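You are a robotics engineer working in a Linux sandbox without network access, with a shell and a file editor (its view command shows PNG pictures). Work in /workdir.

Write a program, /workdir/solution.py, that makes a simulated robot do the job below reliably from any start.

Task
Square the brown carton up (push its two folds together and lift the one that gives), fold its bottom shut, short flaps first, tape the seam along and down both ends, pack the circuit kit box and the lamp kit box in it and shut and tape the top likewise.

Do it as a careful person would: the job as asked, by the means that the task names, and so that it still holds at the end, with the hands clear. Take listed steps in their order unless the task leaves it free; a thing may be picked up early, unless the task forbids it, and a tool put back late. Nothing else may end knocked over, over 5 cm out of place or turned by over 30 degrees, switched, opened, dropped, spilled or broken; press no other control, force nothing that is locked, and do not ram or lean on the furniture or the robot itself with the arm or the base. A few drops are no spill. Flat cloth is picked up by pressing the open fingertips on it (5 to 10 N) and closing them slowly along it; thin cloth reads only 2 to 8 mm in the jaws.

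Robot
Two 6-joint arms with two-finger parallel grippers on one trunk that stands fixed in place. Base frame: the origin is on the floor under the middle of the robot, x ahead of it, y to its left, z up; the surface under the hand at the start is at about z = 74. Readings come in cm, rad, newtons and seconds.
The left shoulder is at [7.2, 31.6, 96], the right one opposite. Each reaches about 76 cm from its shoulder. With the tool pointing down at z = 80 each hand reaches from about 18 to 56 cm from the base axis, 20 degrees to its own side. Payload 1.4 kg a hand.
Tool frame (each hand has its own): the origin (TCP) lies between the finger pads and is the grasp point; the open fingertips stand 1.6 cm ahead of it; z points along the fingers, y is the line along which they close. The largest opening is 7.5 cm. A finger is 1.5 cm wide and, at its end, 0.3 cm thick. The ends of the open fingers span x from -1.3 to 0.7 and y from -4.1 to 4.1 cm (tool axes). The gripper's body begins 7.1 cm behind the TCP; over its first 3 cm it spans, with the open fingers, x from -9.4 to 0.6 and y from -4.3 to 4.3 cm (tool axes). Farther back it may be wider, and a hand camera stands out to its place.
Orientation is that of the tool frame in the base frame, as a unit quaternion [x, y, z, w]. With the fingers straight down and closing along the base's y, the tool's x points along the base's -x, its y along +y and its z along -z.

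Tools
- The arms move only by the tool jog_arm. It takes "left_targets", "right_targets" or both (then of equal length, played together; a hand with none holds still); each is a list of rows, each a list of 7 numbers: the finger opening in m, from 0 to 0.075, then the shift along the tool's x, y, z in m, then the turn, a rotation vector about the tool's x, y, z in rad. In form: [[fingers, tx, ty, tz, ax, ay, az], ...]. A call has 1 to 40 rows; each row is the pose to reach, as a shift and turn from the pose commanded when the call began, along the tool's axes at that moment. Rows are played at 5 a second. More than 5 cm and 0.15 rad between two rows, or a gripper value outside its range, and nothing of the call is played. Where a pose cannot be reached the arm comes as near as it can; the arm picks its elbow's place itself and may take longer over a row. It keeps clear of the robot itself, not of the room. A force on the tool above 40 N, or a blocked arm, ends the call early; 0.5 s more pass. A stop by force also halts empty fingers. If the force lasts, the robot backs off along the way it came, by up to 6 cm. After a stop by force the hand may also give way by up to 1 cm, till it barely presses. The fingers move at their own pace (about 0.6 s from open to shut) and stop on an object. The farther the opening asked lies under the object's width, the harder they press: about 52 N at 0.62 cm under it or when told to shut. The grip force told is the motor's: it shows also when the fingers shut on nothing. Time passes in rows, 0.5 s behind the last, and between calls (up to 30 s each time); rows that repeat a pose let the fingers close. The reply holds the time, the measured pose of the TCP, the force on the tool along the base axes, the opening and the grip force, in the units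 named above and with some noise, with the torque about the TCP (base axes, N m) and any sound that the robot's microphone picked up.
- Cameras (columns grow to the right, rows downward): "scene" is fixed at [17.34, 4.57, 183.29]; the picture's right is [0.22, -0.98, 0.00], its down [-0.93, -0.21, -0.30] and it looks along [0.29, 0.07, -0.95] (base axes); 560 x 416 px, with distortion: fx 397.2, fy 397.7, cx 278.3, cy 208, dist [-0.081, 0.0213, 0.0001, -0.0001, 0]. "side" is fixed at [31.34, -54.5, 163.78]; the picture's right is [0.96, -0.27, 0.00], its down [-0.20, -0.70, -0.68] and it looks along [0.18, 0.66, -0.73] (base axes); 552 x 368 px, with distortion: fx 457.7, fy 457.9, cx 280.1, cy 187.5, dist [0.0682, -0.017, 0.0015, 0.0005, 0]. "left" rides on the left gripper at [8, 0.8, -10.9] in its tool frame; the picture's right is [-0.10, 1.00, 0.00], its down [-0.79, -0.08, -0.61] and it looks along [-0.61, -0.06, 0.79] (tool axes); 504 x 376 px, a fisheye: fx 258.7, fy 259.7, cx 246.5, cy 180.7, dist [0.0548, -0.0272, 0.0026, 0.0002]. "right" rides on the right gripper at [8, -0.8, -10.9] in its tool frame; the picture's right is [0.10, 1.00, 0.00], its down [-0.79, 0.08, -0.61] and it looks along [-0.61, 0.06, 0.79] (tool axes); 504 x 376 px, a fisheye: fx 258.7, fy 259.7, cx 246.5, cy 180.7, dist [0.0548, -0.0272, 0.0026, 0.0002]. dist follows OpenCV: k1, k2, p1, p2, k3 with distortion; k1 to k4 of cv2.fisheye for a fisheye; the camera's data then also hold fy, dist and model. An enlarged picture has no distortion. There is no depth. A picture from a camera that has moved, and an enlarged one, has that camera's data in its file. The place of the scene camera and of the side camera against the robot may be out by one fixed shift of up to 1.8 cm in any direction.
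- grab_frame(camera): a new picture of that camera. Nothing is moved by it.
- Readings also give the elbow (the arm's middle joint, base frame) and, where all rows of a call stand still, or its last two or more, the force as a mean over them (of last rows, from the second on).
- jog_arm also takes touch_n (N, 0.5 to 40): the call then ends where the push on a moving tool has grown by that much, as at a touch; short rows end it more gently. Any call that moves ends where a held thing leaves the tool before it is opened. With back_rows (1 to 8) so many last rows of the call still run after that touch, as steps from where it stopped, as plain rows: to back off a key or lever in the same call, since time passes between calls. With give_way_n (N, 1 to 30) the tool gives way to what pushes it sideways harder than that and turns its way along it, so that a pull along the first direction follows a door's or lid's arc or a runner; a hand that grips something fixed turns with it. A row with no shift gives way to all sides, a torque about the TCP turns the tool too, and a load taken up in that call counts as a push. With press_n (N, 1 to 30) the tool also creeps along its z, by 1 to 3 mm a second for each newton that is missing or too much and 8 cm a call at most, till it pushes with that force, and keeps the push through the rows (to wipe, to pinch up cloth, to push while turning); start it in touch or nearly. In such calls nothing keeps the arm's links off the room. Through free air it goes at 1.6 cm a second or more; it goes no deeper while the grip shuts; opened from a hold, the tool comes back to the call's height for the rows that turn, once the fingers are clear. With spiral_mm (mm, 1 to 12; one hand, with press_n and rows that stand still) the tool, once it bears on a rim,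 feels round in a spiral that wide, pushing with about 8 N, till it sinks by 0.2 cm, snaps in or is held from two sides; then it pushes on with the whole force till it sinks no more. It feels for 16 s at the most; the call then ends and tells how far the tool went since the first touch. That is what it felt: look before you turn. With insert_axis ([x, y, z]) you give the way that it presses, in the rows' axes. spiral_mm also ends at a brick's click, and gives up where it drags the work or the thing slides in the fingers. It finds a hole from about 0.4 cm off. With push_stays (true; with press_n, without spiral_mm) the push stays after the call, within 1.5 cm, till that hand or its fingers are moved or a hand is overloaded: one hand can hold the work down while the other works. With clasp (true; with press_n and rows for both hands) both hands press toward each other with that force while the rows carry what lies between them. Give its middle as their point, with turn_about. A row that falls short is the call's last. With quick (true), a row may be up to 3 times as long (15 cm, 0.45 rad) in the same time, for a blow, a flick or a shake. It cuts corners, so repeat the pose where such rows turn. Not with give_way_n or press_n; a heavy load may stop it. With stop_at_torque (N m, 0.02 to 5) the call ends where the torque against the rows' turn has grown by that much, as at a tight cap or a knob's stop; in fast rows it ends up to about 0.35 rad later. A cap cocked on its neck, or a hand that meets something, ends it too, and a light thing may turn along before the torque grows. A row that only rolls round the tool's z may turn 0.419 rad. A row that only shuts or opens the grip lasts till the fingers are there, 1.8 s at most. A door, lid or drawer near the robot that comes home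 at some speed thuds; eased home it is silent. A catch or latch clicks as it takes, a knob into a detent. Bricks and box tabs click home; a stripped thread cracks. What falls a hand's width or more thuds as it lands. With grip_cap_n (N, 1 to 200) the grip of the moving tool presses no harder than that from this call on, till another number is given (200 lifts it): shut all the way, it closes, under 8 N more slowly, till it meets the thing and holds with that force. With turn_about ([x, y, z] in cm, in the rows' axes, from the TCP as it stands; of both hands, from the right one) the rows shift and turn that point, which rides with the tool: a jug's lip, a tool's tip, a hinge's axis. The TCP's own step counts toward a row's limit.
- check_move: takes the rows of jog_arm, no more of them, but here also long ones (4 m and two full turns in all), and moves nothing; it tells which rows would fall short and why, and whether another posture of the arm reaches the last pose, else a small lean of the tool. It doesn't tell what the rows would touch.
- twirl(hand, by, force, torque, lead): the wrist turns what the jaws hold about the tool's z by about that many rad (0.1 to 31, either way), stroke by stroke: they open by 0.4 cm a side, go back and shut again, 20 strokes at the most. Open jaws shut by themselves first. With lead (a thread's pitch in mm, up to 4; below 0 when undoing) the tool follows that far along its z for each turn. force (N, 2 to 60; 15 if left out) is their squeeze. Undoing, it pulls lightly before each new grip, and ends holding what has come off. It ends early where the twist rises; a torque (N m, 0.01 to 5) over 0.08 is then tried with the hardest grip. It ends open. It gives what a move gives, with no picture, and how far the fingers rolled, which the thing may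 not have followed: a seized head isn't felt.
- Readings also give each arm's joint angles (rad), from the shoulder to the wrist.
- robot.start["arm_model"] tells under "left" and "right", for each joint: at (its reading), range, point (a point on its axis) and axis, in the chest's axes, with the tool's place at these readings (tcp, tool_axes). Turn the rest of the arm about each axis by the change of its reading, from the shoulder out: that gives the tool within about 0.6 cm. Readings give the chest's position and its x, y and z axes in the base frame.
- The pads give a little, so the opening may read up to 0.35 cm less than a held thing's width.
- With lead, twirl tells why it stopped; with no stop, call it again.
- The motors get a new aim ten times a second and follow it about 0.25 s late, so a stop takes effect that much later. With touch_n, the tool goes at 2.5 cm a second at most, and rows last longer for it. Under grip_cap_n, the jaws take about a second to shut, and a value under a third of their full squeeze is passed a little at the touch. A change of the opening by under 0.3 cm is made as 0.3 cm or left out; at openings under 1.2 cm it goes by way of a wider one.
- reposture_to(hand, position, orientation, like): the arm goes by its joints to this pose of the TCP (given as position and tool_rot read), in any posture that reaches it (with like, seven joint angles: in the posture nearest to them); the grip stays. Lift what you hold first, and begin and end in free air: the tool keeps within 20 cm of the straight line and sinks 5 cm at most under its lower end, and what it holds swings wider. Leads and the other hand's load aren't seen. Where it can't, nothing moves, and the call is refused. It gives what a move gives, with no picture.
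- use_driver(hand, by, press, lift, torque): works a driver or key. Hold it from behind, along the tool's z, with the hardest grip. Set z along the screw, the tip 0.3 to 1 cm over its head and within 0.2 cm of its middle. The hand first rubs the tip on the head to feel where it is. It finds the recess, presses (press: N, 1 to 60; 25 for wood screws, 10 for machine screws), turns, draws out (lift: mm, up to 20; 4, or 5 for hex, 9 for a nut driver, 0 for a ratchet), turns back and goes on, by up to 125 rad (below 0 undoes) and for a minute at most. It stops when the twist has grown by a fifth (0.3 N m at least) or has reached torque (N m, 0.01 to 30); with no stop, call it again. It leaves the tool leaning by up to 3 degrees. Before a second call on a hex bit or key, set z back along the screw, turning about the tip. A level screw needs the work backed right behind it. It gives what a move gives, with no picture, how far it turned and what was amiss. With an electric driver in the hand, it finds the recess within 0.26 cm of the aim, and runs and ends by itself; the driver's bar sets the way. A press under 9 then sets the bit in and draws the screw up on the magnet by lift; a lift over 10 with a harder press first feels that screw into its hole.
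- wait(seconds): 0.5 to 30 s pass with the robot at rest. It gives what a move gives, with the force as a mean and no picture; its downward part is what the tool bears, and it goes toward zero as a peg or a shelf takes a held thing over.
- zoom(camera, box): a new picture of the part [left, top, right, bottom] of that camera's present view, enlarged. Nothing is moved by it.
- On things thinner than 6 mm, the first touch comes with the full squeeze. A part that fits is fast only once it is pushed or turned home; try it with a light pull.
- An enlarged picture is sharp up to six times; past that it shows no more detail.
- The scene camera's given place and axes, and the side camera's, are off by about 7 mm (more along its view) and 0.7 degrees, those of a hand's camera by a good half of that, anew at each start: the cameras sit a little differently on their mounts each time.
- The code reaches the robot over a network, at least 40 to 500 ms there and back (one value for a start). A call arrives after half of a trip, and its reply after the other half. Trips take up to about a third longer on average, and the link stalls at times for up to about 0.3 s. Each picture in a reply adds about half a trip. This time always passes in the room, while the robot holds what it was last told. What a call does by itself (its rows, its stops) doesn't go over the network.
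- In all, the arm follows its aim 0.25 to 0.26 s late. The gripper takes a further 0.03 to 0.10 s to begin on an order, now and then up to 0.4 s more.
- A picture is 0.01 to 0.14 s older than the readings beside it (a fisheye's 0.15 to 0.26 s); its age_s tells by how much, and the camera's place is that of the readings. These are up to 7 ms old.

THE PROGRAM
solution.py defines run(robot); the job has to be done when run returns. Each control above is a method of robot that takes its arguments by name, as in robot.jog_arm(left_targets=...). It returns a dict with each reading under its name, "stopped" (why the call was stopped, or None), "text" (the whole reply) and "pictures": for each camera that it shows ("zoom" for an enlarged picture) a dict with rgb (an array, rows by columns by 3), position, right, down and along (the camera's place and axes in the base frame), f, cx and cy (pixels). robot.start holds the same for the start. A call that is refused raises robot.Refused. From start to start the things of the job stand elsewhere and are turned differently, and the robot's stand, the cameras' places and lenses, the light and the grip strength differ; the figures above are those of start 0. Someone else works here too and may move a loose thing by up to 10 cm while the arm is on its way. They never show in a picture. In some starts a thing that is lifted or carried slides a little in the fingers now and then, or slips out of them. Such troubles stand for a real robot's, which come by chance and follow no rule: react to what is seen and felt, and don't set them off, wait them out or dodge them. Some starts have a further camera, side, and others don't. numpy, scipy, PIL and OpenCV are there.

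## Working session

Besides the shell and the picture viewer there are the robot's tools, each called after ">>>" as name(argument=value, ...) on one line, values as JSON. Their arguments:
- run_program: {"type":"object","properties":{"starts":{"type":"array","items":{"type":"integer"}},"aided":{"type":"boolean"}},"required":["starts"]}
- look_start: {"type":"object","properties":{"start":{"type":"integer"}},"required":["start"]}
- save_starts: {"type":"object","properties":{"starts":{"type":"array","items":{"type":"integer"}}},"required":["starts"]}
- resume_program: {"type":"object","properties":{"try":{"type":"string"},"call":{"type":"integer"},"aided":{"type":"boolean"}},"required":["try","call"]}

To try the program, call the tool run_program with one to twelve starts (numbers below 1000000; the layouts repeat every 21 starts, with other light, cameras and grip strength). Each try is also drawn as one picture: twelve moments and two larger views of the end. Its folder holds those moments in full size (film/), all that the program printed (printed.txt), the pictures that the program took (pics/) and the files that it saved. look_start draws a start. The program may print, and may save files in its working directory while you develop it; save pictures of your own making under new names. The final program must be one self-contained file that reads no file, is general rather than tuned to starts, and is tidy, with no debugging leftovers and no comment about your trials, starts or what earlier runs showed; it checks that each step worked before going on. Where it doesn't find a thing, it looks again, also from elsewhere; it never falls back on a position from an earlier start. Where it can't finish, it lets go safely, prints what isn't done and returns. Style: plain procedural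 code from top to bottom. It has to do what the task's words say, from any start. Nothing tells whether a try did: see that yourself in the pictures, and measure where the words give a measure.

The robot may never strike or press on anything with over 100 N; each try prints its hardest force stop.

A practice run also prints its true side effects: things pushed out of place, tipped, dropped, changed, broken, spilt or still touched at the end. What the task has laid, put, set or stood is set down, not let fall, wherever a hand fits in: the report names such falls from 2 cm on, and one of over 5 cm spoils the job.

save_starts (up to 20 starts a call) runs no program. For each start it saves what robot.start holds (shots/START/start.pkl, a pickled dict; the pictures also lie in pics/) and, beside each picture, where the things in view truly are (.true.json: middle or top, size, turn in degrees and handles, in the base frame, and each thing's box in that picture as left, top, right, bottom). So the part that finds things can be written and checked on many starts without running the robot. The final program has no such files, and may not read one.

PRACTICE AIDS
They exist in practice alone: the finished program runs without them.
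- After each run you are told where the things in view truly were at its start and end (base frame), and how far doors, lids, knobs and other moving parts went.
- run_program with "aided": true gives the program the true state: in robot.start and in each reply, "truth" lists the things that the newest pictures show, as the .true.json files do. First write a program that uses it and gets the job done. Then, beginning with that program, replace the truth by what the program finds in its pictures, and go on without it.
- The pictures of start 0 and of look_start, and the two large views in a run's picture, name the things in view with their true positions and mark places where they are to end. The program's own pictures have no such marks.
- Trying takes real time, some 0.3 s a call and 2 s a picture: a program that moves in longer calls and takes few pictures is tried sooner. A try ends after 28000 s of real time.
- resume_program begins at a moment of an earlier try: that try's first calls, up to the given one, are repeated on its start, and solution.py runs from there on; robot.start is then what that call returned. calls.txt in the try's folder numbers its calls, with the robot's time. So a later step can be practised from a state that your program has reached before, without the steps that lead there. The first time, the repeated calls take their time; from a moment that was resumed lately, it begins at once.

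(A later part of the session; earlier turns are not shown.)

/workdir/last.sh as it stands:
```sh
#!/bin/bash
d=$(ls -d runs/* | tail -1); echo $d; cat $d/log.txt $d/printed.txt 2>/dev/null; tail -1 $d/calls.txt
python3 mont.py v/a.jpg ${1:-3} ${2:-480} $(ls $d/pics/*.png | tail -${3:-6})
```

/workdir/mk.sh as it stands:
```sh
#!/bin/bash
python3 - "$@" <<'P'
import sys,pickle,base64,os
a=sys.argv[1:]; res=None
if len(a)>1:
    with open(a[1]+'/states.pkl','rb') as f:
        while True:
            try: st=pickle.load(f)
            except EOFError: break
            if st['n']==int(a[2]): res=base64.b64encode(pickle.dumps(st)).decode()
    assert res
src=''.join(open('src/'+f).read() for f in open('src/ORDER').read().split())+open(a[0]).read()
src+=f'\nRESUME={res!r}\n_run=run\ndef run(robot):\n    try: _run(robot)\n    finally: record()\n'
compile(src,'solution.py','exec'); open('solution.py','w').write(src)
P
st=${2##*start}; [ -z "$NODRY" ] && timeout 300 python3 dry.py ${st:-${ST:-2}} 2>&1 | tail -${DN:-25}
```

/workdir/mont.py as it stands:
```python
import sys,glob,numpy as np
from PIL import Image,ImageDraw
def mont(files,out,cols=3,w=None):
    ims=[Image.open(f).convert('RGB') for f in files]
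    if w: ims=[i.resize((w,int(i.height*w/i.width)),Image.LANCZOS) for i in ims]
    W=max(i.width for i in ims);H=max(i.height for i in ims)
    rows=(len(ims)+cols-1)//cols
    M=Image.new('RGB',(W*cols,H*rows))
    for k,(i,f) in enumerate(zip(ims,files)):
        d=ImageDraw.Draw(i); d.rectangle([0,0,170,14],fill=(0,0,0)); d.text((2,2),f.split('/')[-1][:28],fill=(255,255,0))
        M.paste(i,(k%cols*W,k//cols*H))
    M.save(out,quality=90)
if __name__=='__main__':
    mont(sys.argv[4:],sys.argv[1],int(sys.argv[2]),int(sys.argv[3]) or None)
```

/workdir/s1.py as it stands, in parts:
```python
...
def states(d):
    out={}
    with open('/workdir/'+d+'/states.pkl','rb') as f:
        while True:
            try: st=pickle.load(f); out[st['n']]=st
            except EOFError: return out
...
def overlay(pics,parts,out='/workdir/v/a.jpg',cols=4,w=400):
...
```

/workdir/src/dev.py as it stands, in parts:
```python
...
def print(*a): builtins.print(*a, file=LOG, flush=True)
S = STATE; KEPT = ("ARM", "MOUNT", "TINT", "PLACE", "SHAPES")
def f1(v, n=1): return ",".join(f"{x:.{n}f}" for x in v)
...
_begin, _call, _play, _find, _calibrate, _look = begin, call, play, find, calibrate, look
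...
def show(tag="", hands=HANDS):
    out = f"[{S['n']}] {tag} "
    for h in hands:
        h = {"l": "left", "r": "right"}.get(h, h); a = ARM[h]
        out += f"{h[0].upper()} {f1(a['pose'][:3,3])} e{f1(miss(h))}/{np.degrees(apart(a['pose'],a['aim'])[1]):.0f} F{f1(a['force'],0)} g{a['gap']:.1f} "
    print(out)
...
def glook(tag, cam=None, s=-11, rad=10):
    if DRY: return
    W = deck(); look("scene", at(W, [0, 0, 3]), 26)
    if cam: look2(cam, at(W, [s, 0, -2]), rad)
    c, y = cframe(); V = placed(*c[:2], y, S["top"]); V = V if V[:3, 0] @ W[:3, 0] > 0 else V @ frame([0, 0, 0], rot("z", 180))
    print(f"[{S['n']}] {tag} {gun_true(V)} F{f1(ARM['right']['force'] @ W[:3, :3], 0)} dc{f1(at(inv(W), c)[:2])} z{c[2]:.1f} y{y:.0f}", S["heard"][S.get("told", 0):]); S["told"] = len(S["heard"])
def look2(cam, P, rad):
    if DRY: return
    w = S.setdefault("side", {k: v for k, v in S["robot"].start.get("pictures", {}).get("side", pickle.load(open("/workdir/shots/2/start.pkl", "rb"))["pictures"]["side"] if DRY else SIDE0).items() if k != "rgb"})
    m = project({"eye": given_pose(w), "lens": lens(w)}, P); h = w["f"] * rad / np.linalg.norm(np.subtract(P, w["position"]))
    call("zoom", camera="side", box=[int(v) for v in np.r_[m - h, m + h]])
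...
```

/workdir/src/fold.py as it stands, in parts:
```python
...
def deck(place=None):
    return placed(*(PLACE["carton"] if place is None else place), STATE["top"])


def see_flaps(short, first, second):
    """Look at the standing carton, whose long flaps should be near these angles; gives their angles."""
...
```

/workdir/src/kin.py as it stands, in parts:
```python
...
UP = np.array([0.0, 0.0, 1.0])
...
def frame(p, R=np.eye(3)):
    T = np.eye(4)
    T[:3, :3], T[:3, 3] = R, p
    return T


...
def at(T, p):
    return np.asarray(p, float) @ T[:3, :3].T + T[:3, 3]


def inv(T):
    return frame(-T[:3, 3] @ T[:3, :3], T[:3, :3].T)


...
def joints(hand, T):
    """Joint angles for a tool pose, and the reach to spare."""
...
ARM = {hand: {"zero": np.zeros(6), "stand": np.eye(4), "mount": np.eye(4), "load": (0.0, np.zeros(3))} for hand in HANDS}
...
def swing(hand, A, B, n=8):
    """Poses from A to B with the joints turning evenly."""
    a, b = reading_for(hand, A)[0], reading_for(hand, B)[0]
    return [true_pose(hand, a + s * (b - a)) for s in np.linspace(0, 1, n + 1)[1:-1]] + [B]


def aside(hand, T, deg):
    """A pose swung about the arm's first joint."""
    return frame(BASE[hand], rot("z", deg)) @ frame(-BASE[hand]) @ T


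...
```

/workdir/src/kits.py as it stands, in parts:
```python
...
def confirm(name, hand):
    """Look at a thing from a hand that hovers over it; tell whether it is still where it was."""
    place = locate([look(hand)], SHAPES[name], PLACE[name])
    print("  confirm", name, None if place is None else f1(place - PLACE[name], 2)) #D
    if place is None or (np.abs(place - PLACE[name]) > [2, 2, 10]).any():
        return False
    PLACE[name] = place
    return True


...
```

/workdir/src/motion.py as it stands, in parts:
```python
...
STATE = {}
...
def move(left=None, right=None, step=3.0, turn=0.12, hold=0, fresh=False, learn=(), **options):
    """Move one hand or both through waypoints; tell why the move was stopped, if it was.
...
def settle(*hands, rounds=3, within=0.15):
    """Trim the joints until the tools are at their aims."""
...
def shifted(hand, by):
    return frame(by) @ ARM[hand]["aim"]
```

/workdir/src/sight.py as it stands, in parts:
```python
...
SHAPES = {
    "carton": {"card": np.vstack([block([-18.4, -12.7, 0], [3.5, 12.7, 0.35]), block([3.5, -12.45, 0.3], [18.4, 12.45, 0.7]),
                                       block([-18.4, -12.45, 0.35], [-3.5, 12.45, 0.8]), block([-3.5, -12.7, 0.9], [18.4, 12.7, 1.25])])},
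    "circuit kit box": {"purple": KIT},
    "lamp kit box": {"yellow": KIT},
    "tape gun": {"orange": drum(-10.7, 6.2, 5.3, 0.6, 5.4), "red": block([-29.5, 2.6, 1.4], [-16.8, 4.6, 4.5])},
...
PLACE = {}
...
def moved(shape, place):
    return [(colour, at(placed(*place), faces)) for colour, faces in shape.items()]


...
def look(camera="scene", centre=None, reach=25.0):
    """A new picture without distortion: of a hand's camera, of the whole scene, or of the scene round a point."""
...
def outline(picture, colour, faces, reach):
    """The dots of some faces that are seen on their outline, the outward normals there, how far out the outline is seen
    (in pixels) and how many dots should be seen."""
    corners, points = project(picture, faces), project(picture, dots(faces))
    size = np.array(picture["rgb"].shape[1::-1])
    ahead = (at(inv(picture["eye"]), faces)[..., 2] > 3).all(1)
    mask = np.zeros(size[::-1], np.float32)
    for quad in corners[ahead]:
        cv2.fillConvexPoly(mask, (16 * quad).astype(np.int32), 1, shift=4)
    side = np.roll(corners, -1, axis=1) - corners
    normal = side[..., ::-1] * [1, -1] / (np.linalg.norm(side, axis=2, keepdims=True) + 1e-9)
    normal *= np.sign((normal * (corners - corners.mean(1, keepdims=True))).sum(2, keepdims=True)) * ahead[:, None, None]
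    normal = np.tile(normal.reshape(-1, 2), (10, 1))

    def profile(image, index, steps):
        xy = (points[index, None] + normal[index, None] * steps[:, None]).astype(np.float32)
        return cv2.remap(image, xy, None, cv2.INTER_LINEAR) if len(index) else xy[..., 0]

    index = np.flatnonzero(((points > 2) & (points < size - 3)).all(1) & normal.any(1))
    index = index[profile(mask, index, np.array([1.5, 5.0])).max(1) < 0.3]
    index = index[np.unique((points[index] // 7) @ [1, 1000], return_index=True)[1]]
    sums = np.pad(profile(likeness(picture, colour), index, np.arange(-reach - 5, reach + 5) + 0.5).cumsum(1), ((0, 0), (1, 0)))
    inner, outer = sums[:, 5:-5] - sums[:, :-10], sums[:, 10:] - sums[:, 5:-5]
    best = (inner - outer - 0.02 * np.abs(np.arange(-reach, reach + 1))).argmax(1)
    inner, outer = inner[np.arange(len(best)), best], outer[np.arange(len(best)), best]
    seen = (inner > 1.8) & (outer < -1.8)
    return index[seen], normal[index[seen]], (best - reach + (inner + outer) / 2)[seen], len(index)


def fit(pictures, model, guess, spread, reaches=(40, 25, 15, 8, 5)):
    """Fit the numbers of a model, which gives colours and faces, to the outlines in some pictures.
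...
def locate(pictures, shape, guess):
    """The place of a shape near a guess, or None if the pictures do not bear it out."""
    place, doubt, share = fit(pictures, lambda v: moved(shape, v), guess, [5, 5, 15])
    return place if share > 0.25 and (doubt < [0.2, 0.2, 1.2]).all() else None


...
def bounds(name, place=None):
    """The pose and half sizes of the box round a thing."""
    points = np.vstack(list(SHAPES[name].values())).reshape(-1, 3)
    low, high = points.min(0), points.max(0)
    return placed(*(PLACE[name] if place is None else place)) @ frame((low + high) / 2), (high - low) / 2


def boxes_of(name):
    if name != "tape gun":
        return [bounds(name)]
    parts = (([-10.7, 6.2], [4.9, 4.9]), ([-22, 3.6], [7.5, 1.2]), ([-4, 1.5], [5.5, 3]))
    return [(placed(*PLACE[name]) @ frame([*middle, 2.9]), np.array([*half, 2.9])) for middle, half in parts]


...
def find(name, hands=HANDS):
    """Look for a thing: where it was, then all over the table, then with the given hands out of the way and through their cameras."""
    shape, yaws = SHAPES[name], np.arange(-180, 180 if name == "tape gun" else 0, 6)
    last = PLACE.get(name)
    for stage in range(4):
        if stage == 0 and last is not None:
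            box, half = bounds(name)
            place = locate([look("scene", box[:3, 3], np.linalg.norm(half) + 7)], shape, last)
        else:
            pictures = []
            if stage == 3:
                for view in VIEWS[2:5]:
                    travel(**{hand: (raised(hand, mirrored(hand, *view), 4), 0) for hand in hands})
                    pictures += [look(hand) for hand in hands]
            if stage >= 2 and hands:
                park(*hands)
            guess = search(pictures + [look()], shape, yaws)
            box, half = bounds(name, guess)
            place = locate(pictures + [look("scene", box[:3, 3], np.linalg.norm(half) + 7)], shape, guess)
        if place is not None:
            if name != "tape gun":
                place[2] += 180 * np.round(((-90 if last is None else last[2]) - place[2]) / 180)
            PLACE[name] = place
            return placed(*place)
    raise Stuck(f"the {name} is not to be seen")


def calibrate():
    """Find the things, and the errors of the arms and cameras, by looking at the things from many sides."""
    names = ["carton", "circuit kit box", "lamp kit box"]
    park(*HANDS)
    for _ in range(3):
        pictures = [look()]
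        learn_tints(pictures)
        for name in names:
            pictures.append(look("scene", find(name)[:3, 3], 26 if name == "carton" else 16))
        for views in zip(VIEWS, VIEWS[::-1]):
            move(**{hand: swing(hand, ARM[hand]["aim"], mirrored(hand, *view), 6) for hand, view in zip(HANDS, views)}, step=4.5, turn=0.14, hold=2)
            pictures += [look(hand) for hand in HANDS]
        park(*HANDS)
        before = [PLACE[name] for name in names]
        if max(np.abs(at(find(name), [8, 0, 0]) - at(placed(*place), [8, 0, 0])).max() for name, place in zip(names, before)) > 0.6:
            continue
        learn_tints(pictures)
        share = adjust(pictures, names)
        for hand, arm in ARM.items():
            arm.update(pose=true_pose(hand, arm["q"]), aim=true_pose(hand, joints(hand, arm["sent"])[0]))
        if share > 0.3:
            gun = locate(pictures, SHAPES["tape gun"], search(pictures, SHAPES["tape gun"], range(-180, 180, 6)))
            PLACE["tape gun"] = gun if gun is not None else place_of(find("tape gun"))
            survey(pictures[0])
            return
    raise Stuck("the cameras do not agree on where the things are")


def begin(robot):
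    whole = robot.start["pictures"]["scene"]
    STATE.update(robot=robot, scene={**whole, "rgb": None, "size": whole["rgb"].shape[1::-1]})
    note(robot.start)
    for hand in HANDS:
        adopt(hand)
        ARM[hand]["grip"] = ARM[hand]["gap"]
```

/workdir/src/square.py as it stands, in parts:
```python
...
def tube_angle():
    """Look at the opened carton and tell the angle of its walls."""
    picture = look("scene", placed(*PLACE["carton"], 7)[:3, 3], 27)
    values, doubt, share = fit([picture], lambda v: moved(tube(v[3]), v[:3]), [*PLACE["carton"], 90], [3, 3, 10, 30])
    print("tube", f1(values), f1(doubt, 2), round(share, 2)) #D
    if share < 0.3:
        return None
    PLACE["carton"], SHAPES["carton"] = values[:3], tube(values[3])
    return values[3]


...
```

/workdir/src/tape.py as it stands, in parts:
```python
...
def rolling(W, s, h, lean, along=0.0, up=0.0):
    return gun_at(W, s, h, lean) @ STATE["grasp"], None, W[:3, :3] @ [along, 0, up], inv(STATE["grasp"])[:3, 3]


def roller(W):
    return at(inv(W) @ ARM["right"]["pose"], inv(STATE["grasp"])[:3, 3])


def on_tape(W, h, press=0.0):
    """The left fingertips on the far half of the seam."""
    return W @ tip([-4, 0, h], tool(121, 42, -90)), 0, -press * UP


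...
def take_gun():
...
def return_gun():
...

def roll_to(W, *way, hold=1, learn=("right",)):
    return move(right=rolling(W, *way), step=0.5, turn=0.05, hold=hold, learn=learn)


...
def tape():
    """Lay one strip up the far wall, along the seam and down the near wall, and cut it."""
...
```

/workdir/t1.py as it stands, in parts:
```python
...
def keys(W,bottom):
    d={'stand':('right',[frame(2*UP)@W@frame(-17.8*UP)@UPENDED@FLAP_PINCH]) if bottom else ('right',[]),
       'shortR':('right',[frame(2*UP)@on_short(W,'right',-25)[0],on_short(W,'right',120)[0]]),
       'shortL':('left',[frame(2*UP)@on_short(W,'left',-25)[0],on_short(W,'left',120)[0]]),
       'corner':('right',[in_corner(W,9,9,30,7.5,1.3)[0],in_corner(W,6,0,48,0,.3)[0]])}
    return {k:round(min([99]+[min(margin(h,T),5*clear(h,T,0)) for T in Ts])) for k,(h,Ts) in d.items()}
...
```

>>> resume_program(try="runs/074_start2", call=109, aided=true)

```text
start 2: the program crashed; ended at 264 s after 50 calls; force stops 0; side effects: carton back bottom is still touched; carton front bottom is still touched; picture: runs/075_start2/film.png
truly, at the start (base frame, cm): brown carton middle [48.0, 4.7, 74.2], turned -104.0 degrees; circuit kit box middle [49.1, 32.3, 77.2], turned 18.0 degrees; brown carton inside top [43.6, 5.8, 81.8], turned -104.0 degrees; lamp kit box middle [45.8, 46.6, 77.2], turned -130.0 degrees; red tape gun middle [54.0, -29.7, 76.9], turned 16.0 degrees; brown carton right bottom flap middle [35.2, -11.1, 74.4], turned to -0.0 degrees (shut 90.0, open 0.0); brown carton right wall middle [43.4, -13.2, 74.4], turned to 2.0 degrees (shut 90.0, open 0.0); brown carton back bottom flap middle [35.7, -7.6, 75.1], turned to 0.0 degrees (shut 90.0, open 0.0); brown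 carton back wall middle [44.3, -9.8, 75.1], turned to 178.0 degrees (shut 90.0, open 0.0); brown carton back top flap middle [52.9, -12.0, 75.1], turned to 0.0 degrees (shut 90.0, open 0.0); scrap tray middle [56.5, -63.0, 75.5], turned -90.0 degrees
truly, at the end (base frame, cm): brown carton middle [41.4, -1.2, 86.6], turned -171.0 degrees; circuit kit box middle [49.1, 32.3, 77.2], turned 18.0 degrees; brown carton inside top [42.6, -8.8, 91.1], turned -171.0 degrees; lamp kit box middle [45.8, 46.6, 77.2], turned -130.0 degrees; brown carton front bottom flap middle [42.0, -5.0, 91.7], turned to 90.0 degrees (shut 90.0, open 0.0); brown carton back bottom flap middle [43.0, -12.7, 91.7], turned to 90.0 degrees (shut 90.0, open 0.0); brown carton right wall middle [31.4, -10.5, 86.6], turned to 89.4 degrees (shut 90.0, open 0.0); red tape gun middle [54.0, -29.7, 76.9], turned 16.0 degrees; brown carton back wall middle [43.6, -16.4, 86.6], turned to 90.6 degrees (shut 90.0, open 0.0); brown carton left bottom flap middle [49.8, -7.7, 91.3], turned to 89.7 degrees (shut 90.0, open 0.0); brown carton left wall middle [53.6, -7.2, 86.6], turned to 89.4 degrees (shut 90.0, open 0.0); brown carton front top flap middle [41.4, -1.3, 77.8], turned to 0.9 degrees (shut 90.0, open 0.0); brown carton back top flap middle [43.6, -16.4, 77.8], turned to 1.1 degrees (shut 90.0, open 0.0); brown carton left top flap middle [53.6, -7.2, 78.2], turned to 0.0 degrees (shut 90.0, open 0.0); scrap tray middle [56.5, -63.0, 75.5], turned -90.0 degrees
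truly, parts that move: brown carton right bottom flap turns from 90 (shut) to 0 (open) degrees: -0 at the start, -0 to 90 on the way, 89.7 at the end; brown carton right wall turns from 90 (shut) to 0 (open) degrees: 2 at the start, 2 to 89.4 on the way, 89.4 at the end; brown carton back bottom flap turns from 90 (shut) to 0 (open) degrees: 0 at the start, -1.7 to 90.3 on the way, 90 at the end; brown carton back wall turns from 90 (shut) to 0 (open) degrees: 178 at the start, 45 to 178 on the way, 90.6 at the end; brown carton back top flap turns from 90 (shut) to 0 (open) degrees: 0 at the start, 0 to 6.1 on the way, 1.1 at the end; brown carton left wall turns from 90 (shut) to 0 (open) degrees: 2 at the start, 2 to 135.1 on the way, 89.4 at the end; brown carton left bottom flap turns from 90 (shut) to 0 (open) degrees: 0 at the start, 0 to 120.3 on the way, 89.7 at the end; brown carton front bottom flap turns from 90 (shut) to 0 (open) degrees: 0.2 at the start, -1.5 to 90 on the way, 90 at the end
Traceback (most recent call last):
  File "solution.py", line 1400, in run
    try: _run(robot)
         ~~~~^^^^^^^
  File "solution.py", line 1395, in run
    take_gun(); tape(); return_gun(); see_flaps(90,90,90)
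    ~~~~~~~~^^
  File "solution.py", line 1310, in take_gun
    raise Stuck("the tape gun could not be taken up")
<run_path>.Stuck: the tape gun could not be taken up
```

```bash
cd /workdir; ./last.sh 5 320 20
```

```text
runs/075_start2
tape at 43.1,-10.3,-176.0,54.0 margin 6.6
[113] swung R 37.3,-16.7,93.1 e0.0,-0.1,0.2/1 F1,-1,8 g0.3 
[114]  c 43.0,-10.6,86.7 y-174 t90 wall - 90 b(lrfb) 88 87 -2 53 t(lrfb) 0 -0 0 1
flaps 42.9,-9.8,-175.8,22.7,-1.4 0.09,0.10,0.74,6.12,2.39 0.7
[116]  c 43.0,-10.0,86.6 y-175 t90 wall 89 89 b(lrfb) 81 85 -1 23 t(lrfb) 0 -0 1 0
[119] start L 39.4,-0.5,90.1 e0.1,-0.0,0.0/0 F-4,4,1 g7.0 R 40.3,-19.9,97.7 e0.0,0.1,-0.1/1 F4,-0,1 g5.9 
[120]  c 43.0,-10.0,86.6 y-175 t90 wall 89 89 b(lrfb) 81 85 -1 23 t(lrfb) 0 -0 1 0
[121] A down L 39.5,-0.1,89.7 e0.3,0.3,-0.4/2 F-3,3,1 g7.0 R 40.4,-16.4,92.6 e0.5,-0.6,-0.3/2 F2,-2,8 g6.0 
[122]  c 44.6,-9.2,86.6 y-173 t90 wall 88 88 b(lrfb) 89 90 -1 86 t(lrfb) 0 -0 -0 1
[125] B10 L 38.9,-1.6,98.3 e0.2,-0.1,0.2/1 F-3,2,5 g0.0 R 40.1,-16.2,92.4 e0.2,-0.4,-0.5/2 F0,-4,4 g5.9 
[127] B25 L 39.2,-2.7,97.6 e0.3,0.3,-0.2/1 F-4,9,2 g0.0 R 40.1,-16.2,92.4 e0.2,-0.4,-0.5/2 F0,-4,6 g5.9 
[129] B40 L 39.1,-4.3,97.3 e0.1,-0.0,0.1/1 F-1,8,4 g0.0 R 40.0,-16.4,92.4 e0.1,-0.5,-0.5/2 F-2,-6,8 g5.9 
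[131] B55 L 39.2,-5.5,96.4 e0.1,-0.2,0.2/1 F1,5,6 g0.0 R 40.0,-16.4,92.4 e0.1,-0.6,-0.5/2 F-2,-6,7 g5.9 
[133] B70 L 39.3,-6.4,95.3 e0.1,-0.3,0.3/1 F6,-0,6 g0.0 R 40.1,-16.5,92.4 e0.1,-0.6,-0.5/2 F-1,-4,8 g5.9 
[135] B88 L 39.3,-6.8,93.8 e0.1,-0.2,0.2/1 F4,0,6 g0.0 R 40.0,-16.4,92.4 e0.1,-0.5,-0.5/2 F3,-0,7 g6.0 
[136]  c 44.4,-9.6,86.6 y-173 t90 wall 88 88 b(lrfb) 90 90 84 90 t(lrfb) 0 -0 1 4
flaps 43.8,-8.8,-172.1,53.4,45.0 0.08,0.08,0.60,6.78,3.12 0.85
[138]  c 43.9,-8.9,86.6 y-171 t90 wall 89 89 b(lrfb) 87 88 44 52 t(lrfb) 0 -0 2 1
[142] held L 39.3,-9.2,93.1 e-0.0,0.0,-0.3/0 F-0,-2,11 g4.8 
flaps 43.7,-9.1,-172.3,90.0,90.0 0.11,0.09,0.67,10.00,10.00 0.65
[143]  c 43.9,-9.2,86.6 y-171 t90 wall 89 89 b(lrfb) 90 90 90 90 t(lrfb) 0 -0 1 1
gun pitch 66 margin 3.5
  confirm tape gun None
[149] find tape gun took 3 calls 70.5,-31.3,15.7 -> 70.5,-31.3,15.6
gun pitch 66 margin 3.5
  confirm tape gun None
[154] find tape gun took 3 calls 70.5,-31.3,15.6 -> 70.5,-31.3,15.7
gun pitch 66 margin 3.5
  confirm tape gun None
gun pitch 66 margin 3.5
  confirm tape gun None
Traceback (most recent call last):
  File "solution.py", line 1400, in run
    try: _run(robot)
         ~~~~^^^^^^^
  File "solution.py", line 1395, in run
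    take_gun(); tape(); return_gun(); see_flaps(90,90,90)
    ~~~~~~~~^^
  File "solution.py", line 1310, in take_gun
    raise Stuck("the tape gun could not be taken up")
<run_path>.Stuck: the tape gun could not be taken up
159 263.7 s grab_frame
```

```bash
cd /workdir; ls runs/075_start2/pics | tail -8; python3 mont.py v/a.jpg 2 500 $(ls runs/075_start2/pics/*right.png | tail -1) $(ls runs/075_start2/pics/*zoom.png | tail -1)
```

```text
185_zoom.json
185_zoom.png
187_right.json
187_right.png
188_zoom.json
188_zoom.png
191_right.json
191_right.png
```

View /workdir/v/a.jpg

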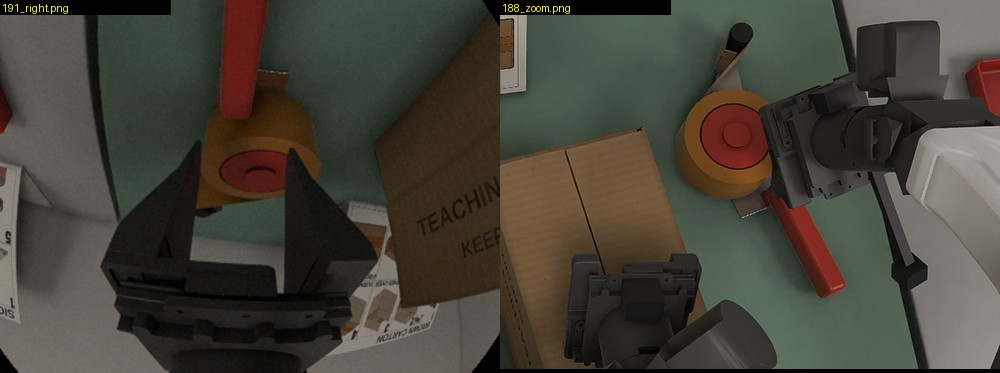

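```bash
cd /workdir; cat >> s1.py <<'P'
import json,glob
def restore(d,n):
    st=dict(states(d)[n])
    for k in KEPT: globals()[k].update(st.pop(k))
    S.update(st)
def pic(path):
    path='/workdir/'+path; shot=json.load(open(path[:-4]+'.json')); shot['rgb']=cv2.imread(path)[...,::-1].copy(); cam=path[:-4].split('_')[-1]
    global call; old=call; call=lambda name,**k:{'pictures':{cam:shot}}
    try: return _look('scene' if cam=='zoom' else cam)
    finally: call=old
P
cat > t3.py <<'P'
exec(open('/workdir/s1.py').read())
restore('runs/075_start2',159)
print(json.load(open('/workdir/runs/075_start2/pics/191_right.json')).keys())
p=pic('runs/075_start2/pics/191_right.png'); z=pic('runs/075_start2/pics/188_zoom.png')
for ps in ([p],[z],[p,z]):
    v,d,sh=fit(ps,lambda v:moved(SHAPES[GUN],v),PLACE[GUN],[5,5,15]); print(v-PLACE[GUN],d,sh)
overlay([p,z],moved(SHAPES[GUN],v),cols=2,w=500)
P
python3 t3.py
```

```text
dict_keys(['position', 'right', 'down', 'along', 'f', 'cx', 'cy', 'fy', 'dist', 'model', 'age_s'])
[-0.01 -0.07  0.66] [0.07 0.11 0.31] 0.19491525423728814
[-0.01 -0.02 -0.06] [0.08 0.19 0.49] 0.44680851063829785
[ 0.01 -0.17 -0.1 ] [0.06 0.11 0.36] 0.25821596244131456
```

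```bash
cd /workdir; python3 - <<'P'
s=open('src/sight.py').read()
s=s.replace('''    inner, outer = inner[np.arange(len(best)), best], outer[np.arange(len(best)), best]
    seen = (inner > 1.8) & (outer < -1.8)
    return index[seen], normal[index[seen]], (best - reach + (inner + outer) / 2)[seen], len(index)''','''    plain = (np.abs(sums[:, reach + 2] - sums[:, max(reach - 2, 0)]) > 2.2) & (np.abs(sums[:, min(reach + 12, 2 * reach + 10)] - sums[:, reach + 8]) > 2.2)
    inner, outer = inner[np.arange(len(best)), best], outer[np.arange(len(best)), best]
    seen = (inner > 1.8) & (outer < -1.8)
    return index[seen], normal[index[seen]], (best - reach + (inner + outer) / 2)[seen], np.sum(seen | plain)''')
s=s.replace("(in pixels) and how many dots should be seen.","(in pixels) and how many dots nothing else hides.")
s=s.replace("np.abs(sums[:, reach + 2] - sums[:, max(reach - 2, 0)])","np.abs(sums[:, reach + 4] - sums[:, reach])").replace("np.abs(sums[:, min(reach + 12, 2 * reach + 10)] - sums[:, reach + 8])","np.abs(sums[:, reach + 10] - sums[:, reach + 6])")
s=s.replace("if share > 0.25 and (doubt < [0.2, 0.2, 1.2]).all()","if share > 0.5 and (doubt < [0.25, 0.25, 1.3]).all()").replace("if share > 0.3:","if share > 0.5:")
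s=s.replace('''    return place if share''','''    if os.environ.get("V") or share < .65: print("  locate", list(shape), f1(doubt, 2), round(share, 2)) #D
    return place if share''')
open('src/sight.py','w').write(s)
for f in ('fold','square'):
    s=open(f'src/{f}.py').read(); s=s.replace("share > 0.25","share > 0.5").replace("share < 0.3","share < 0.5"); open(f'src/{f}.py','w').write(s)
s=open('src/kits.py').read()
s=s.replace("place = locate([look(hand)], SHAPES[name], PLACE[name])",'place = locate([look(hand), look_at(name)], SHAPES[name], PLACE[name])')
open('src/kits.py','w').write(s)
s=open('src/sight.py').read()
s=s.replace('''def boxes_of(name):''','''def look_at(name, place=None):
    box, half = bounds(name, place)
    return look("scene", box[:3, 3], np.linalg.norm(half) + 7)


def boxes_of(name):''')
s=s.replace('''            box, half = bounds(name)
            place = locate([look("scene", box[:3, 3], np.linalg.norm(half) + 7)], shape, last)''','''            place = locate([look_at(name)], shape, last)''')
s=s.replace('''            box, half = bounds(name, guess)
            place = locate(pictures + [look("scene", box[:3, 3], np.linalg.norm(half) + 7)], shape, guess)''','''            place = locate(pictures + [look_at(name, guess)], shape, guess)''')
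open('src/sight.py','w').write(s)
P
python3 t3.py
cat > e49.py <<'P'
def run(robot):
    begin(robot)
    take_gun(); tape(); return_gun(); see_flaps(90,90,90)
P
./mk.sh e49.py runs/075_start2 143
```

```text
dict_keys(['position', 'right', 'down', 'along', 'f', 'cx', 'cy', 'fy', 'dist', 'model', 'age_s'])
[-0.01 -0.07  0.66] [0.07 0.11 0.31] 0.6052631578947368
[-0.01 -0.02 -0.06] [0.08 0.19 0.49] 0.9767441860465116
[ 0.01 -0.17 -0.1 ] [0.06 0.11 0.36] 0.6547619047619048
gun pitch 66 margin 3.5
!! [149] right margin 2.6 clear 20.2 [ 8. 58. 30. 79. 66. 85.]
!! [150] right margin 3.7 clear 20.6 [ 8. 57. 33. 78. 66. 85.]
dry ok, calls to 185
```

>>> resume_program(try="runs/075_start2", call=143, aided=true)

```text
start 2: the program ran to its end; ended at 371 s after 76 calls; force stops 0; side effects: none; picture: runs/076_start2/film.png
truly, at the start (base frame, cm): brown carton middle [48.0, 4.7, 74.2], turned -104.0 degrees; circuit kit box middle [49.1, 32.3, 77.2], turned 18.0 degrees; brown carton inside top [43.6, 5.8, 81.8], turned -104.0 degrees; lamp kit box middle [45.8, 46.6, 77.2], turned -130.0 degrees; red tape gun middle [54.0, -29.7, 76.9], turned 16.0 degrees; brown carton right bottom flap middle [35.2, -11.1, 74.4], turned to -0.0 degrees (shut 90.0, open 0.0); brown carton right wall middle [43.4, -13.2, 74.4], turned to 2.0 degrees (shut 90.0, open 0.0); brown carton back bottom flap middle [35.7, -7.6, 75.1], turned to 0.0 degrees (shut 90.0, open 0.0); brown carton back wall middle [44.3, -9.8, 75.1], turned to 178.0 degrees (shut 90.0, open 0.0); brown carton back top flap middle [52.9, -12.0, 75.1], turned to 0.0 degrees (shut 90.0, open 0.0); scrap tray middle [56.5, -63.0, 75.5], turned -90.0 degrees
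truly, at the end (base frame, cm): brown carton middle [36.0, -7.5, 86.6], turned 145.0 degrees; circuit kit box middle [49.1, 32.3, 77.2], turned 18.0 degrees; brown carton inside top [31.6, -13.8, 91.1], turned 145.0 degrees; lamp kit box middle [45.8, 46.6, 77.2], turned -130.0 degrees; red tape gun middle [54.6, -29.4, 76.9], turned 17.0 degrees; brown carton left wall middle [40.8, -20.3, 86.6], turned to 90.2 degrees (shut 90.0, open 0.0); brown carton left top flap middle [40.8, -20.3, 78.2], turned to 0.0 degrees (shut 90.0, open 0.0); brown carton left bottom flap middle [37.7, -18.1, 91.6], turned to 86.2 degrees (shut 90.0, open 0.0); brown carton front bottom flap middle [34.5, -9.7, 94.4], turned to 45.7 degrees (shut 90.0, open 0.0); brown carton right bottom flap middle [25.6, -9.5, 91.5], turned to 86.8 degrees (shut 90.0, open 0.0); brown carton back wall middle [27.3, -20.1, 86.6], turned to 89.7 degrees (shut 90.0, open 0.0); brown carton back bottom flap middle [28.6, -18.2, 94.7], turned to 37.9 degrees (shut 90.0, open 0.0); brown carton back top flap middle [27.3, -20.0, 77.8], turned to 1.2 degrees (shut 90.0, open 0.0); brown carton front top flap middle [36.1, -7.5, 77.8], turned to -0.3 degrees (shut 90.0, open 0.0); brown carton right wall middle [22.5, -7.4, 86.6], turned to 90.2 degrees (shut 90.0, open 0.0); scrap tray middle [56.5, -63.0, 75.5], turned -90.0 degrees
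truly, parts that move: brown carton right bottom flap turns from 90 (shut) to 0 (open) degrees: -0 at the start, -0 to 90 on the way, 86.8 at the end; brown carton right wall turns from 90 (shut) to 0 (open) degrees: 2 at the start, 2 to 90.5 on the way, 90.2 at the end; brown carton back bottom flap turns from 90 (shut) to 0 (open) degrees: 0 at the start, 0 to 90.3 on the way, 37.9 at the end; brown carton back wall turns from 90 (shut) to 0 (open) degrees: 178 at the start, 89.5 to 178 on the way, 89.7 at the end; brown carton back top flap turns from 90 (shut) to 0 (open) degrees: 0 at the start, -1.2 to 6.1 on the way, 1.2 at the end; brown carton left bottom flap turns from 90 (shut) to 0 (open) degrees: 87 at the start, 80.8 to 90 on the way, 86.2 at the end; brown carton front bottom flap turns from 90 (shut) to 0 (open) degrees: -1.3 at the start, -1.5 to 90.3 on the way, 45.7 at the end; brown carton left wall turns from 90 (shut) to 0 (open) degrees: 90.3 at the start, 87.4 to 90.5 on the way, 90.2 at the end
```

```bash
cd /workdir; ./last.sh 5 320 20
```

```text
runs/076_start2
gun pitch 66 margin 3.5
  confirm tape gun -0.09,-0.15,-0.01
[150] gripped R 51.2,-33.3,76.8 e-0.0,-0.2,-0.1/0 F4,0,4 g2.2 
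!! [152] right margin 2.6 clear 20.2 [ 8. 58. 30. 79. 66. 85.]
[155] ready roller true -13.0,0.4,-4.2 l16 read -13.5,0.2,-4.4 l17 F11,-3,-6 dc-0.1,0.1 z86.6 y-171 
!! [155] right margin 3.7 clear 20.6 [ 8. 57. 33. 78. 66. 85.]
[157] wall roller true -12.6,0.3,-4.9 l17 read -12.3,-0.1,-5.0 l16 F-18,1,-3 dc-0.1,0.1 z86.6 y-171 
[159] press roller true -12.5,0.1,-4.9 l13 read -9.9,-0.2,-5.0 l12 F-6,0,-6 dc2.0,0.1 z86.6 y-172 rip
[161] up roller true -12.6,-0.3,-3.5 l14 read -9.9,-0.4,-3.5 l12 F-6,1,-7 dc2.0,0.1 z86.6 y-172 rip
[163] up roller true -12.8,-0.2,-2.1 l17 read -10.0,-0.4,-2.3 l15 F-17,3,-2 dc2.0,0.1 z86.6 y-172 
[165] up roller true -12.5,-0.1,-0.6 l19 read -10.0,-0.5,-0.7 l18 F-15,3,-2 dc2.0,0.1 z86.6 y-172 rip
[167] high roller true -13.5,-0.4,2.4 l23 read -11.4,-0.3,2.3 l22 F1,-2,-6 dc2.0,0.1 z86.6 y-172 
[169] over roller true -12.2,-0.2,3.1 l28 read -10.2,-0.0,2.9 l28 F-9,3,0 dc2.0,0.1 z86.6 y-172 
[171] land roller true -12.7,2.0,-1.0 l29 read -10.3,2.3,-1.2 l28 F-9,2,-2 dc2.0,0.1 z86.6 y-172 
[174] press roller true -12.6,1.9,-1.2 l33 read -10.0,1.8,-1.5 l32 F-13,2,-3 dc2.0,0.1 z86.6 y-172 
[175] heard snap
[178] top roller true -13.2,0.8,-2.1 l33 read -1.3,-0.3,-2.3 l33 F-3,2,-4 dc11.4,-4.0 z86.8 y179 snap
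[180] top roller true -13.4,0.6,-1.0 l44 read 1.8,-0.3,-1.3 l43 F-7,0,-2 dc14.2,-4.2 z86.5 y177 
[182] top roller true -11.6,2.6,1.2 l54 read 4.1,0.5,0.8 l53 F-11,0,-1 dc14.6,-4.5 z86.5 y179 
[185] held roller true -11.6,3.8,1.2 l54 read 4.0,0.7,0.7 l53 F-10,-1,-2 dc14.6,-4.9 z86.5 y-179 
[185]  L 44.7,-5.3,87.9 e-2.0,2.6,-4.9/13 F-1,-2,6 g0.0 
[187] edge roller true -9.9,4.8,4.2 l62 read 6.4,1.4,3.3 l59 F-17,-0,-3 dc14.6,-5.1 z86.7 y-179 
[192] corner roller true -7.4,3.7,8.2 l75 read 10.7,-0.3,4.5 l61 F-17,-2,2 dc14.8,-5.0 z88.0 y-178 
[194] corner roller true -7.8,3.5,7.1 l80 read 10.4,-0.4,2.8 l65 F-23,1,6 dc14.8,-4.9 z88.0 y-178 
[196] wall roller true -8.1,3.6,6.6 l78 read 9.4,0.1,2.7 l65 F-10,2,4 dc14.6,-4.9 z87.7 y-178 
[198] down roller true -9.8,3.4,3.2 l75 read 7.9,0.1,-0.7 l62 F-6,2,12 dc14.5,-5.0 z86.5 y-178 
[200] down roller true -10.3,3.0,3.2 l80 read 7.4,-0.4,-1.3 l65 F-8,-1,14 dc14.5,-5.0 z86.5 y-178 
[202] tilt roller true -11.1,2.0,2.4 l72 read 6.8,-1.5,-1.4 l58 F-4,-0,8 dc14.5,-5.1 z86.5 y-177 
[204] tilt roller true -11.7,2.5,1.3 l60 read 6.6,-1.0,-1.9 l47 F-6,3,8 dc14.5,-5.1 z86.5 y-177 
[206] tilt roller true -12.0,2.8,0.5 l53 read 6.3,-1.1,-2.2 l40 F-3,2,8 dc14.3,-5.2 z86.5 y-176 
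flaps 46.4,-7.3,-170.8,90.0,90.0 1.72,2.51,9.90,10.00,10.00 0.04
[216]  c 33.0,-14.2,86.6 y145 t90 wall 90 90 b(lrfb) 86 87 46 38 t(lrfb) 0 - -0 1
  locate ['card'] 0.57,0.49,4.33 0.07
[219] find carton took 3 calls 43.7,-9.1,-172.3 -> 33.2,-14.0,-216.4
219 370.9 s zoom
```

```bash
cd /workdir; cat > t3.py <<'P'
exec(open('/workdir/s1.py').read())
st=states('runs/076_start2'); restore('runs/076_start2',153); W=deck()
for n in (151,153,155,157,159,161,165,167,171,174):
    a=st[n]['ARM']['left']; r=st[n]['ARM']['right']
    print(n,f1(at(inv(W)@a['pose'],[.6,0,1.6]),2),f1(a['force']@W[:3,:3],0),'| R',f1(r['force']@W[:3,:3],0),'trim',f1(np.degrees(r['trim'])),'lead',f1(np.degrees(r['lead'])),'q-sent',f1(np.degrees(r['q']-joints('right',r['sent'])[0])))
P
python3 t3.py; python3 mont.py v/a.jpg 2 560 $(ls runs/076_start2/pics/*zoom.png | sed -n '4p;14p')
```

```text
151 3.37,-0.20,-0.12 1,1,10 | R 1,-1,-9 trim 0.0,0.0,0.0,0.0,0.0,0.0 lead 0.0,-0.4,-0.3,-1.8,0.7,0.1 q-sent 0.0,0.8,0.5,1.1,-1.2,-0.5
153 3.37,-0.09,-0.48 0,-1,19 | R 11,-3,-6 trim -0.0,-0.8,2.3,-1.6,0.5,0.4 lead 0.0,-0.4,-0.2,-0.8,2.8,-0.3 q-sent -0.0,-0.3,0.9,0.5,-3.7,0.5
155 3.37,-0.09,-0.48 0,-1,19 | R 11,-3,-6 trim -0.0,-0.8,2.3,-1.6,0.5,0.4 lead 0.0,-0.4,-0.2,-0.8,2.8,-0.3 q-sent -0.0,-0.3,0.9,0.5,-3.7,0.5
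157 3.37,-0.09,-0.49 -0,-1,18 | R -18,1,-3 trim -0.0,-0.8,2.3,-1.6,0.5,0.4 lead 0.2,-0.3,0.0,5.1,3.6,2.8 q-sent -0.2,1.2,-0.9,-4.8,-4.0,-2.7
159 3.37,-0.09,-0.50 2,-0,19 | R -6,0,-6 trim -0.0,-0.8,2.3,-1.6,0.5,0.4 lead 0.4,-0.2,0.3,11.0,4.4,5.9 q-sent -0.4,1.0,-1.3,-5.9,-4.7,-5.4
161 3.37,-0.09,-0.51 0,-0,18 | R -6,1,-7 trim -0.0,-0.8,2.3,-1.6,0.5,0.4 lead 0.4,-0.4,0.1,9.6,5.6,5.3 q-sent -0.3,1.0,-0.6,-5.4,-5.5,-4.2
165 3.37,-0.08,-0.51 1,-1,19 | R -15,3,-2 trim -0.0,-0.8,2.3,-1.6,0.5,0.4 lead 0.4,-0.4,0.1,9.0,6.1,5.1 q-sent -0.2,1.1,-1.1,-4.4,-5.8,-4.0
167 3.38,-0.08,-0.51 -1,-0,18 | R 1,-2,-6 trim -0.0,-0.8,2.3,-1.6,0.5,0.4 lead 0.0,-0.4,-0.2,-1.1,2.7,-0.3 q-sent -0.1,0.7,0.4,2.2,-2.0,1.1
171 3.37,-0.08,-0.52 -1,-0,19 | R -9,2,-2 trim 0.1,-0.1,-0.2,-0.7,-0.8,-0.6 lead 0.0,0.4,0.3,2.0,-3.4,0.9 q-sent -0.1,0.8,0.1,-1.6,-1.7,-1.2
174 3.38,-0.08,-0.52 0,0,19 | R -13,2,-3 trim 0.1,-1.1,4.9,-5.8,5.0,0.3 lead 0.0,0.4,0.3,2.0,-3.4,0.9 q-sent -0.2,1.1,-1.0,-2.9,-5.9,-3.2
```

View /workdir/v/a.jpg

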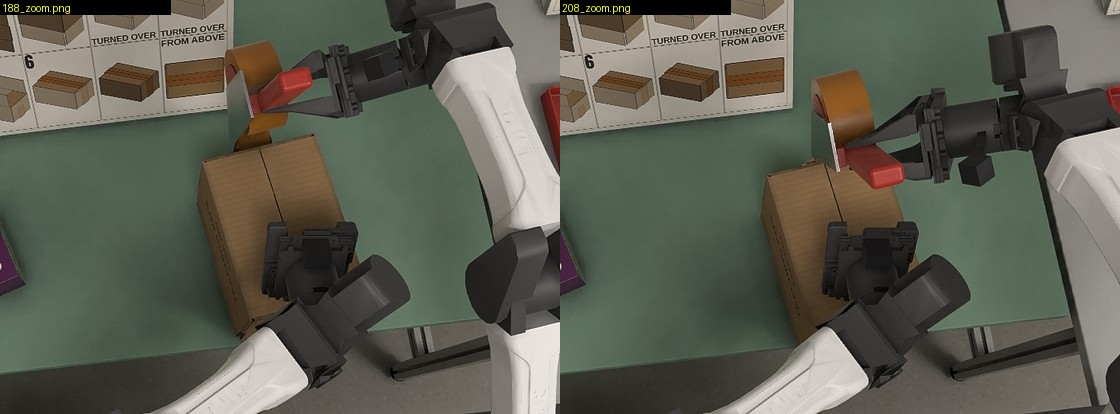

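```bash
cd /workdir
python3 - <<'P'
s=open('src/tape.py').read()
a=s.index('def roll_to(')
s=s[:a]+'''def roll_to(*way, learn=("right",)):
    return move(right=rolling(deck(), *way), step=0.5, turn=0.05, hold=1, learn=learn)


def track():
    """Follow the carton, which may slide a little under the hands."""
    place = locate([look_at("carton")], SHAPES["carton"], PLACE["carton"])
    print("  track", None if place is None else f1(place - PLACE["carton"])) #D
    if place is not None:
        PLACE["carton"] = place


def reach_past(*way):
    """Draw the roller on, against the pull of the tape, until it has come as far along the seam as it should."""
    for _ in range(4):
        roll_to(*way)
        track()
        if roller(deck())[0] > way[0] - 0.5:
            break


def tape():
    """Lay one strip up the far wall, along the seam and down the near wall, and cut it."""
    W = deck()
    R = W[:3, :3]
    above = rolling(W, -14.5, 3, 30)[0]
    beside = aside("right", above, -18)
    move(right=swing("right", ARM["right"]["aim"], beside) + swing("right", beside, above, 3) + [rolling(W, -14.5, -2, 22)], hold=1)
    move(left=(ARM["left"]["aim"], None, -33 * UP), right=rolling(W, -13.6, -4, 17), step=0.5, hold=1, learn=["right"])
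    settle("right", rounds=2, within=0.3)
    glook("ready"); show("", "l") #D
    heard = len(STATE["heard"])
    for push in (6, 8, 10, 12, 14):
        roll_to(-12.4, -4, 17, push, learn=())
        glook(f"press {push}") #D
        if "rip" in STATE["heard"][heard:]:
            break
    for h, lean in ((-2.8, 18), (-1.4, 20), (0, 23)):
        roll_to(-12.4, h, lean, push, 2, learn=())
        glook("up") #D
    track()
    roll_to(-12.4, 3, 25, learn=())
    glook("high") #D
    reach_past(-9.8, 2.6, 27)
    glook("over") #D
    roll_to(-9.3, 1.2, 28, 0, -10)
    glook("land") #D
    roll_to(-8, 1.2, 28, 0, -10)
    glook("press", "side") #D
    move(left=[shifted("left", R @ [3, -2, 2.5]), shifted("left", R @ [6, -14, 6])], fresh=True)
    move(left=swing("left", ARM["left"]["aim"], frame(R @ [3, -16, 8]) @ on_tape(deck(), 0)[0], 3))
    for s, lean in ((-3, 36), (2, 42), (7, 45)):
        track()
        roll_to(s, 1.2, lean, 0, -10)
        glook("top") #D
    track()
    move(left=[on_tape(deck(), 4), on_tape(deck(), 1)], hold=1)
    move(left=on_tape(deck(), 0, 24), step=0.6, hold=1, learn=["left"])
    glook("held"); show("", "l") #D
    roll_to(10.3, 1.2, 48, 0, -8)
    glook("edge") #D
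    reach_past(13.2, 1.2, 52)
    glook("corner") #D
    roll_to(13, -1, 55)
    glook("corner") #D
    roll_to(12.4, -1, 55, -12, learn=())
    glook("wall") #D
    for h in (-3, -5):
        roll_to(12.4, h, 55, -12, -2)
        glook("down") #D
    heard = len(STATE["heard"])
    for lean in (47, 41, 35):
        roll_to(12.4, -5, lean, -8)
        glook("tilt") #D
        if "snap" in STATE["heard"][heard:]:
            break
    W = deck()
    above = rolling(W, 12, 5, 46)[0]
    move(right=[rolling(W, 14, -4, 42), rolling(W, 13.5, 2, 46), above], step=1, fresh=True)
    move(right=swing("right", above, aside("right", above, -25), 3))
    move(left=[shifted("left", 4 * UP), shifted("left", R @ [0, -14, 8])], fresh=True)
'''
open('src/tape.py','w').write(s)
P
cat > e49.py <<'P'
def run(robot):
    begin(robot)
    tape(); return_gun(); see_flaps(90,90,90); look2("side",deck()[:3,3],16)
P
./mk.sh e49.py runs/076_start2 151
```

```text
!! [152] right margin 2.2 clear 20.0 [ 8. 59. 28. 80. 66. 85.]
!! [153] right margin 3.3 clear 20.5 [ 8. 57. 32. 79. 66. 85.]
dry ok, calls to 191
```

>>> resume_program(try="runs/076_start2", call=151, aided=true)

```text
start 2: the program ran to its end; ended at 368 s after 72 calls; force stops 0; side effects: none; picture: runs/077_start2/film.png
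truly, at the start (base frame, cm): brown carton middle [48.0, 4.7, 74.2], turned -104.0 degrees; circuit kit box middle [49.1, 32.3, 77.2], turned 18.0 degrees; brown carton inside top [43.6, 5.8, 81.8], turned -104.0 degrees; lamp kit box middle [45.8, 46.6, 77.2], turned -130.0 degrees; red tape gun middle [54.0, -29.7, 76.9], turned 16.0 degrees; brown carton right bottom flap middle [35.2, -11.1, 74.4], turned to -0.0 degrees (shut 90.0, open 0.0); brown carton right wall middle [43.4, -13.2, 74.4], turned to 2.0 degrees (shut 90.0, open 0.0); brown carton back bottom flap middle [35.7, -7.6, 75.1], turned to 0.0 degrees (shut 90.0, open 0.0); brown carton back wall middle [44.3, -9.8, 75.1], turned to 178.0 degrees (shut 90.0, open 0.0); brown carton back top flap middle [52.9, -12.0, 75.1], turned to 0.0 degrees (shut 90.0, open 0.0); scrap tray middle [56.5, -63.0, 75.5], turned -90.0 degrees
truly, at the end (base frame, cm): brown carton middle [41.3, -1.1, 86.6], turned -171.0 degrees; circuit kit box middle [49.1, 32.3, 77.2], turned 18.0 degrees; brown carton inside top [42.5, -8.7, 91.1], turned -171.0 degrees; lamp kit box middle [45.8, 46.6, 77.2], turned -130.0 degrees; red tape gun middle [53.9, -29.5, 76.9], turned 17.0 degrees; brown carton front bottom flap middle [41.9, -4.8, 91.7], turned to 90.3 degrees (shut 90.0, open 0.0); brown carton back wall middle [43.5, -16.3, 86.6], turned to 90.6 degrees (shut 90.0, open 0.0); brown carton left bottom flap middle [49.7, -7.5, 91.3], turned to 90.0 degrees (shut 90.0, open 0.0); brown carton back top flap middle [43.5, -16.2, 77.8], turned to 0.6 degrees (shut 90.0, open 0.0); brown carton right bottom flap middle [35.1, -9.8, 91.3], turned to 90.0 degrees (shut 90.0, open 0.0); brown carton back bottom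 flap middle [42.9, -12.5, 91.7], turned to 90.0 degrees (shut 90.0, open 0.0); brown carton left wall middle [53.4, -7.0, 86.6], turned to 89.4 degrees (shut 90.0, open 0.0); brown carton front top flap middle [41.3, -1.2, 77.8], turned to 1.5 degrees (shut 90.0, open 0.0); brown carton right wall middle [31.3, -10.4, 86.6], turned to 89.4 degrees (shut 90.0, open 0.0); brown carton right top flap middle [31.3, -10.4, 78.2], turned to -0.0 degrees (shut 90.0, open 0.0); scrap tray middle [56.5, -63.0, 75.5], turned -90.0 degrees
truly, parts that move: brown carton right bottom flap turns from 90 (shut) to 0 (open) degrees: -0 at the start, -0 to 90.1 on the way, 90 at the end; brown carton right wall turns from 90 (shut) to 0 (open) degrees: 2 at the start, 2 to 89.4 on the way, 89.4 at the end; brown carton back bottom flap turns from 90 (shut) to 0 (open) degrees: 0 at the start, 0 to 90.3 on the way, 90 at the end; brown carton back wall turns from 90 (shut) to 0 (open) degrees: 178 at the start, 90.6 to 178 on the way, 90.6 at the end; brown carton back top flap turns from 90 (shut) to 0 (open) degrees: 0 at the start, 0 to 6.2 on the way, 0.6 at the end; brown carton front bottom flap turns from 90 (shut) to 0 (open) degrees: 90 at the start, 90 to 90.4 on the way, 90.3 at the end; brown carton left bottom flap turns from 90 (shut) to 0 (open) degrees: 89.7 at the start, 89.7 to 90.1 on the way, 90 at the end; brown carton right top flap turns from 90 (shut) to 0 (open) degrees: -0 at the start, -0 to -0 on the way, -0 at the end
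```

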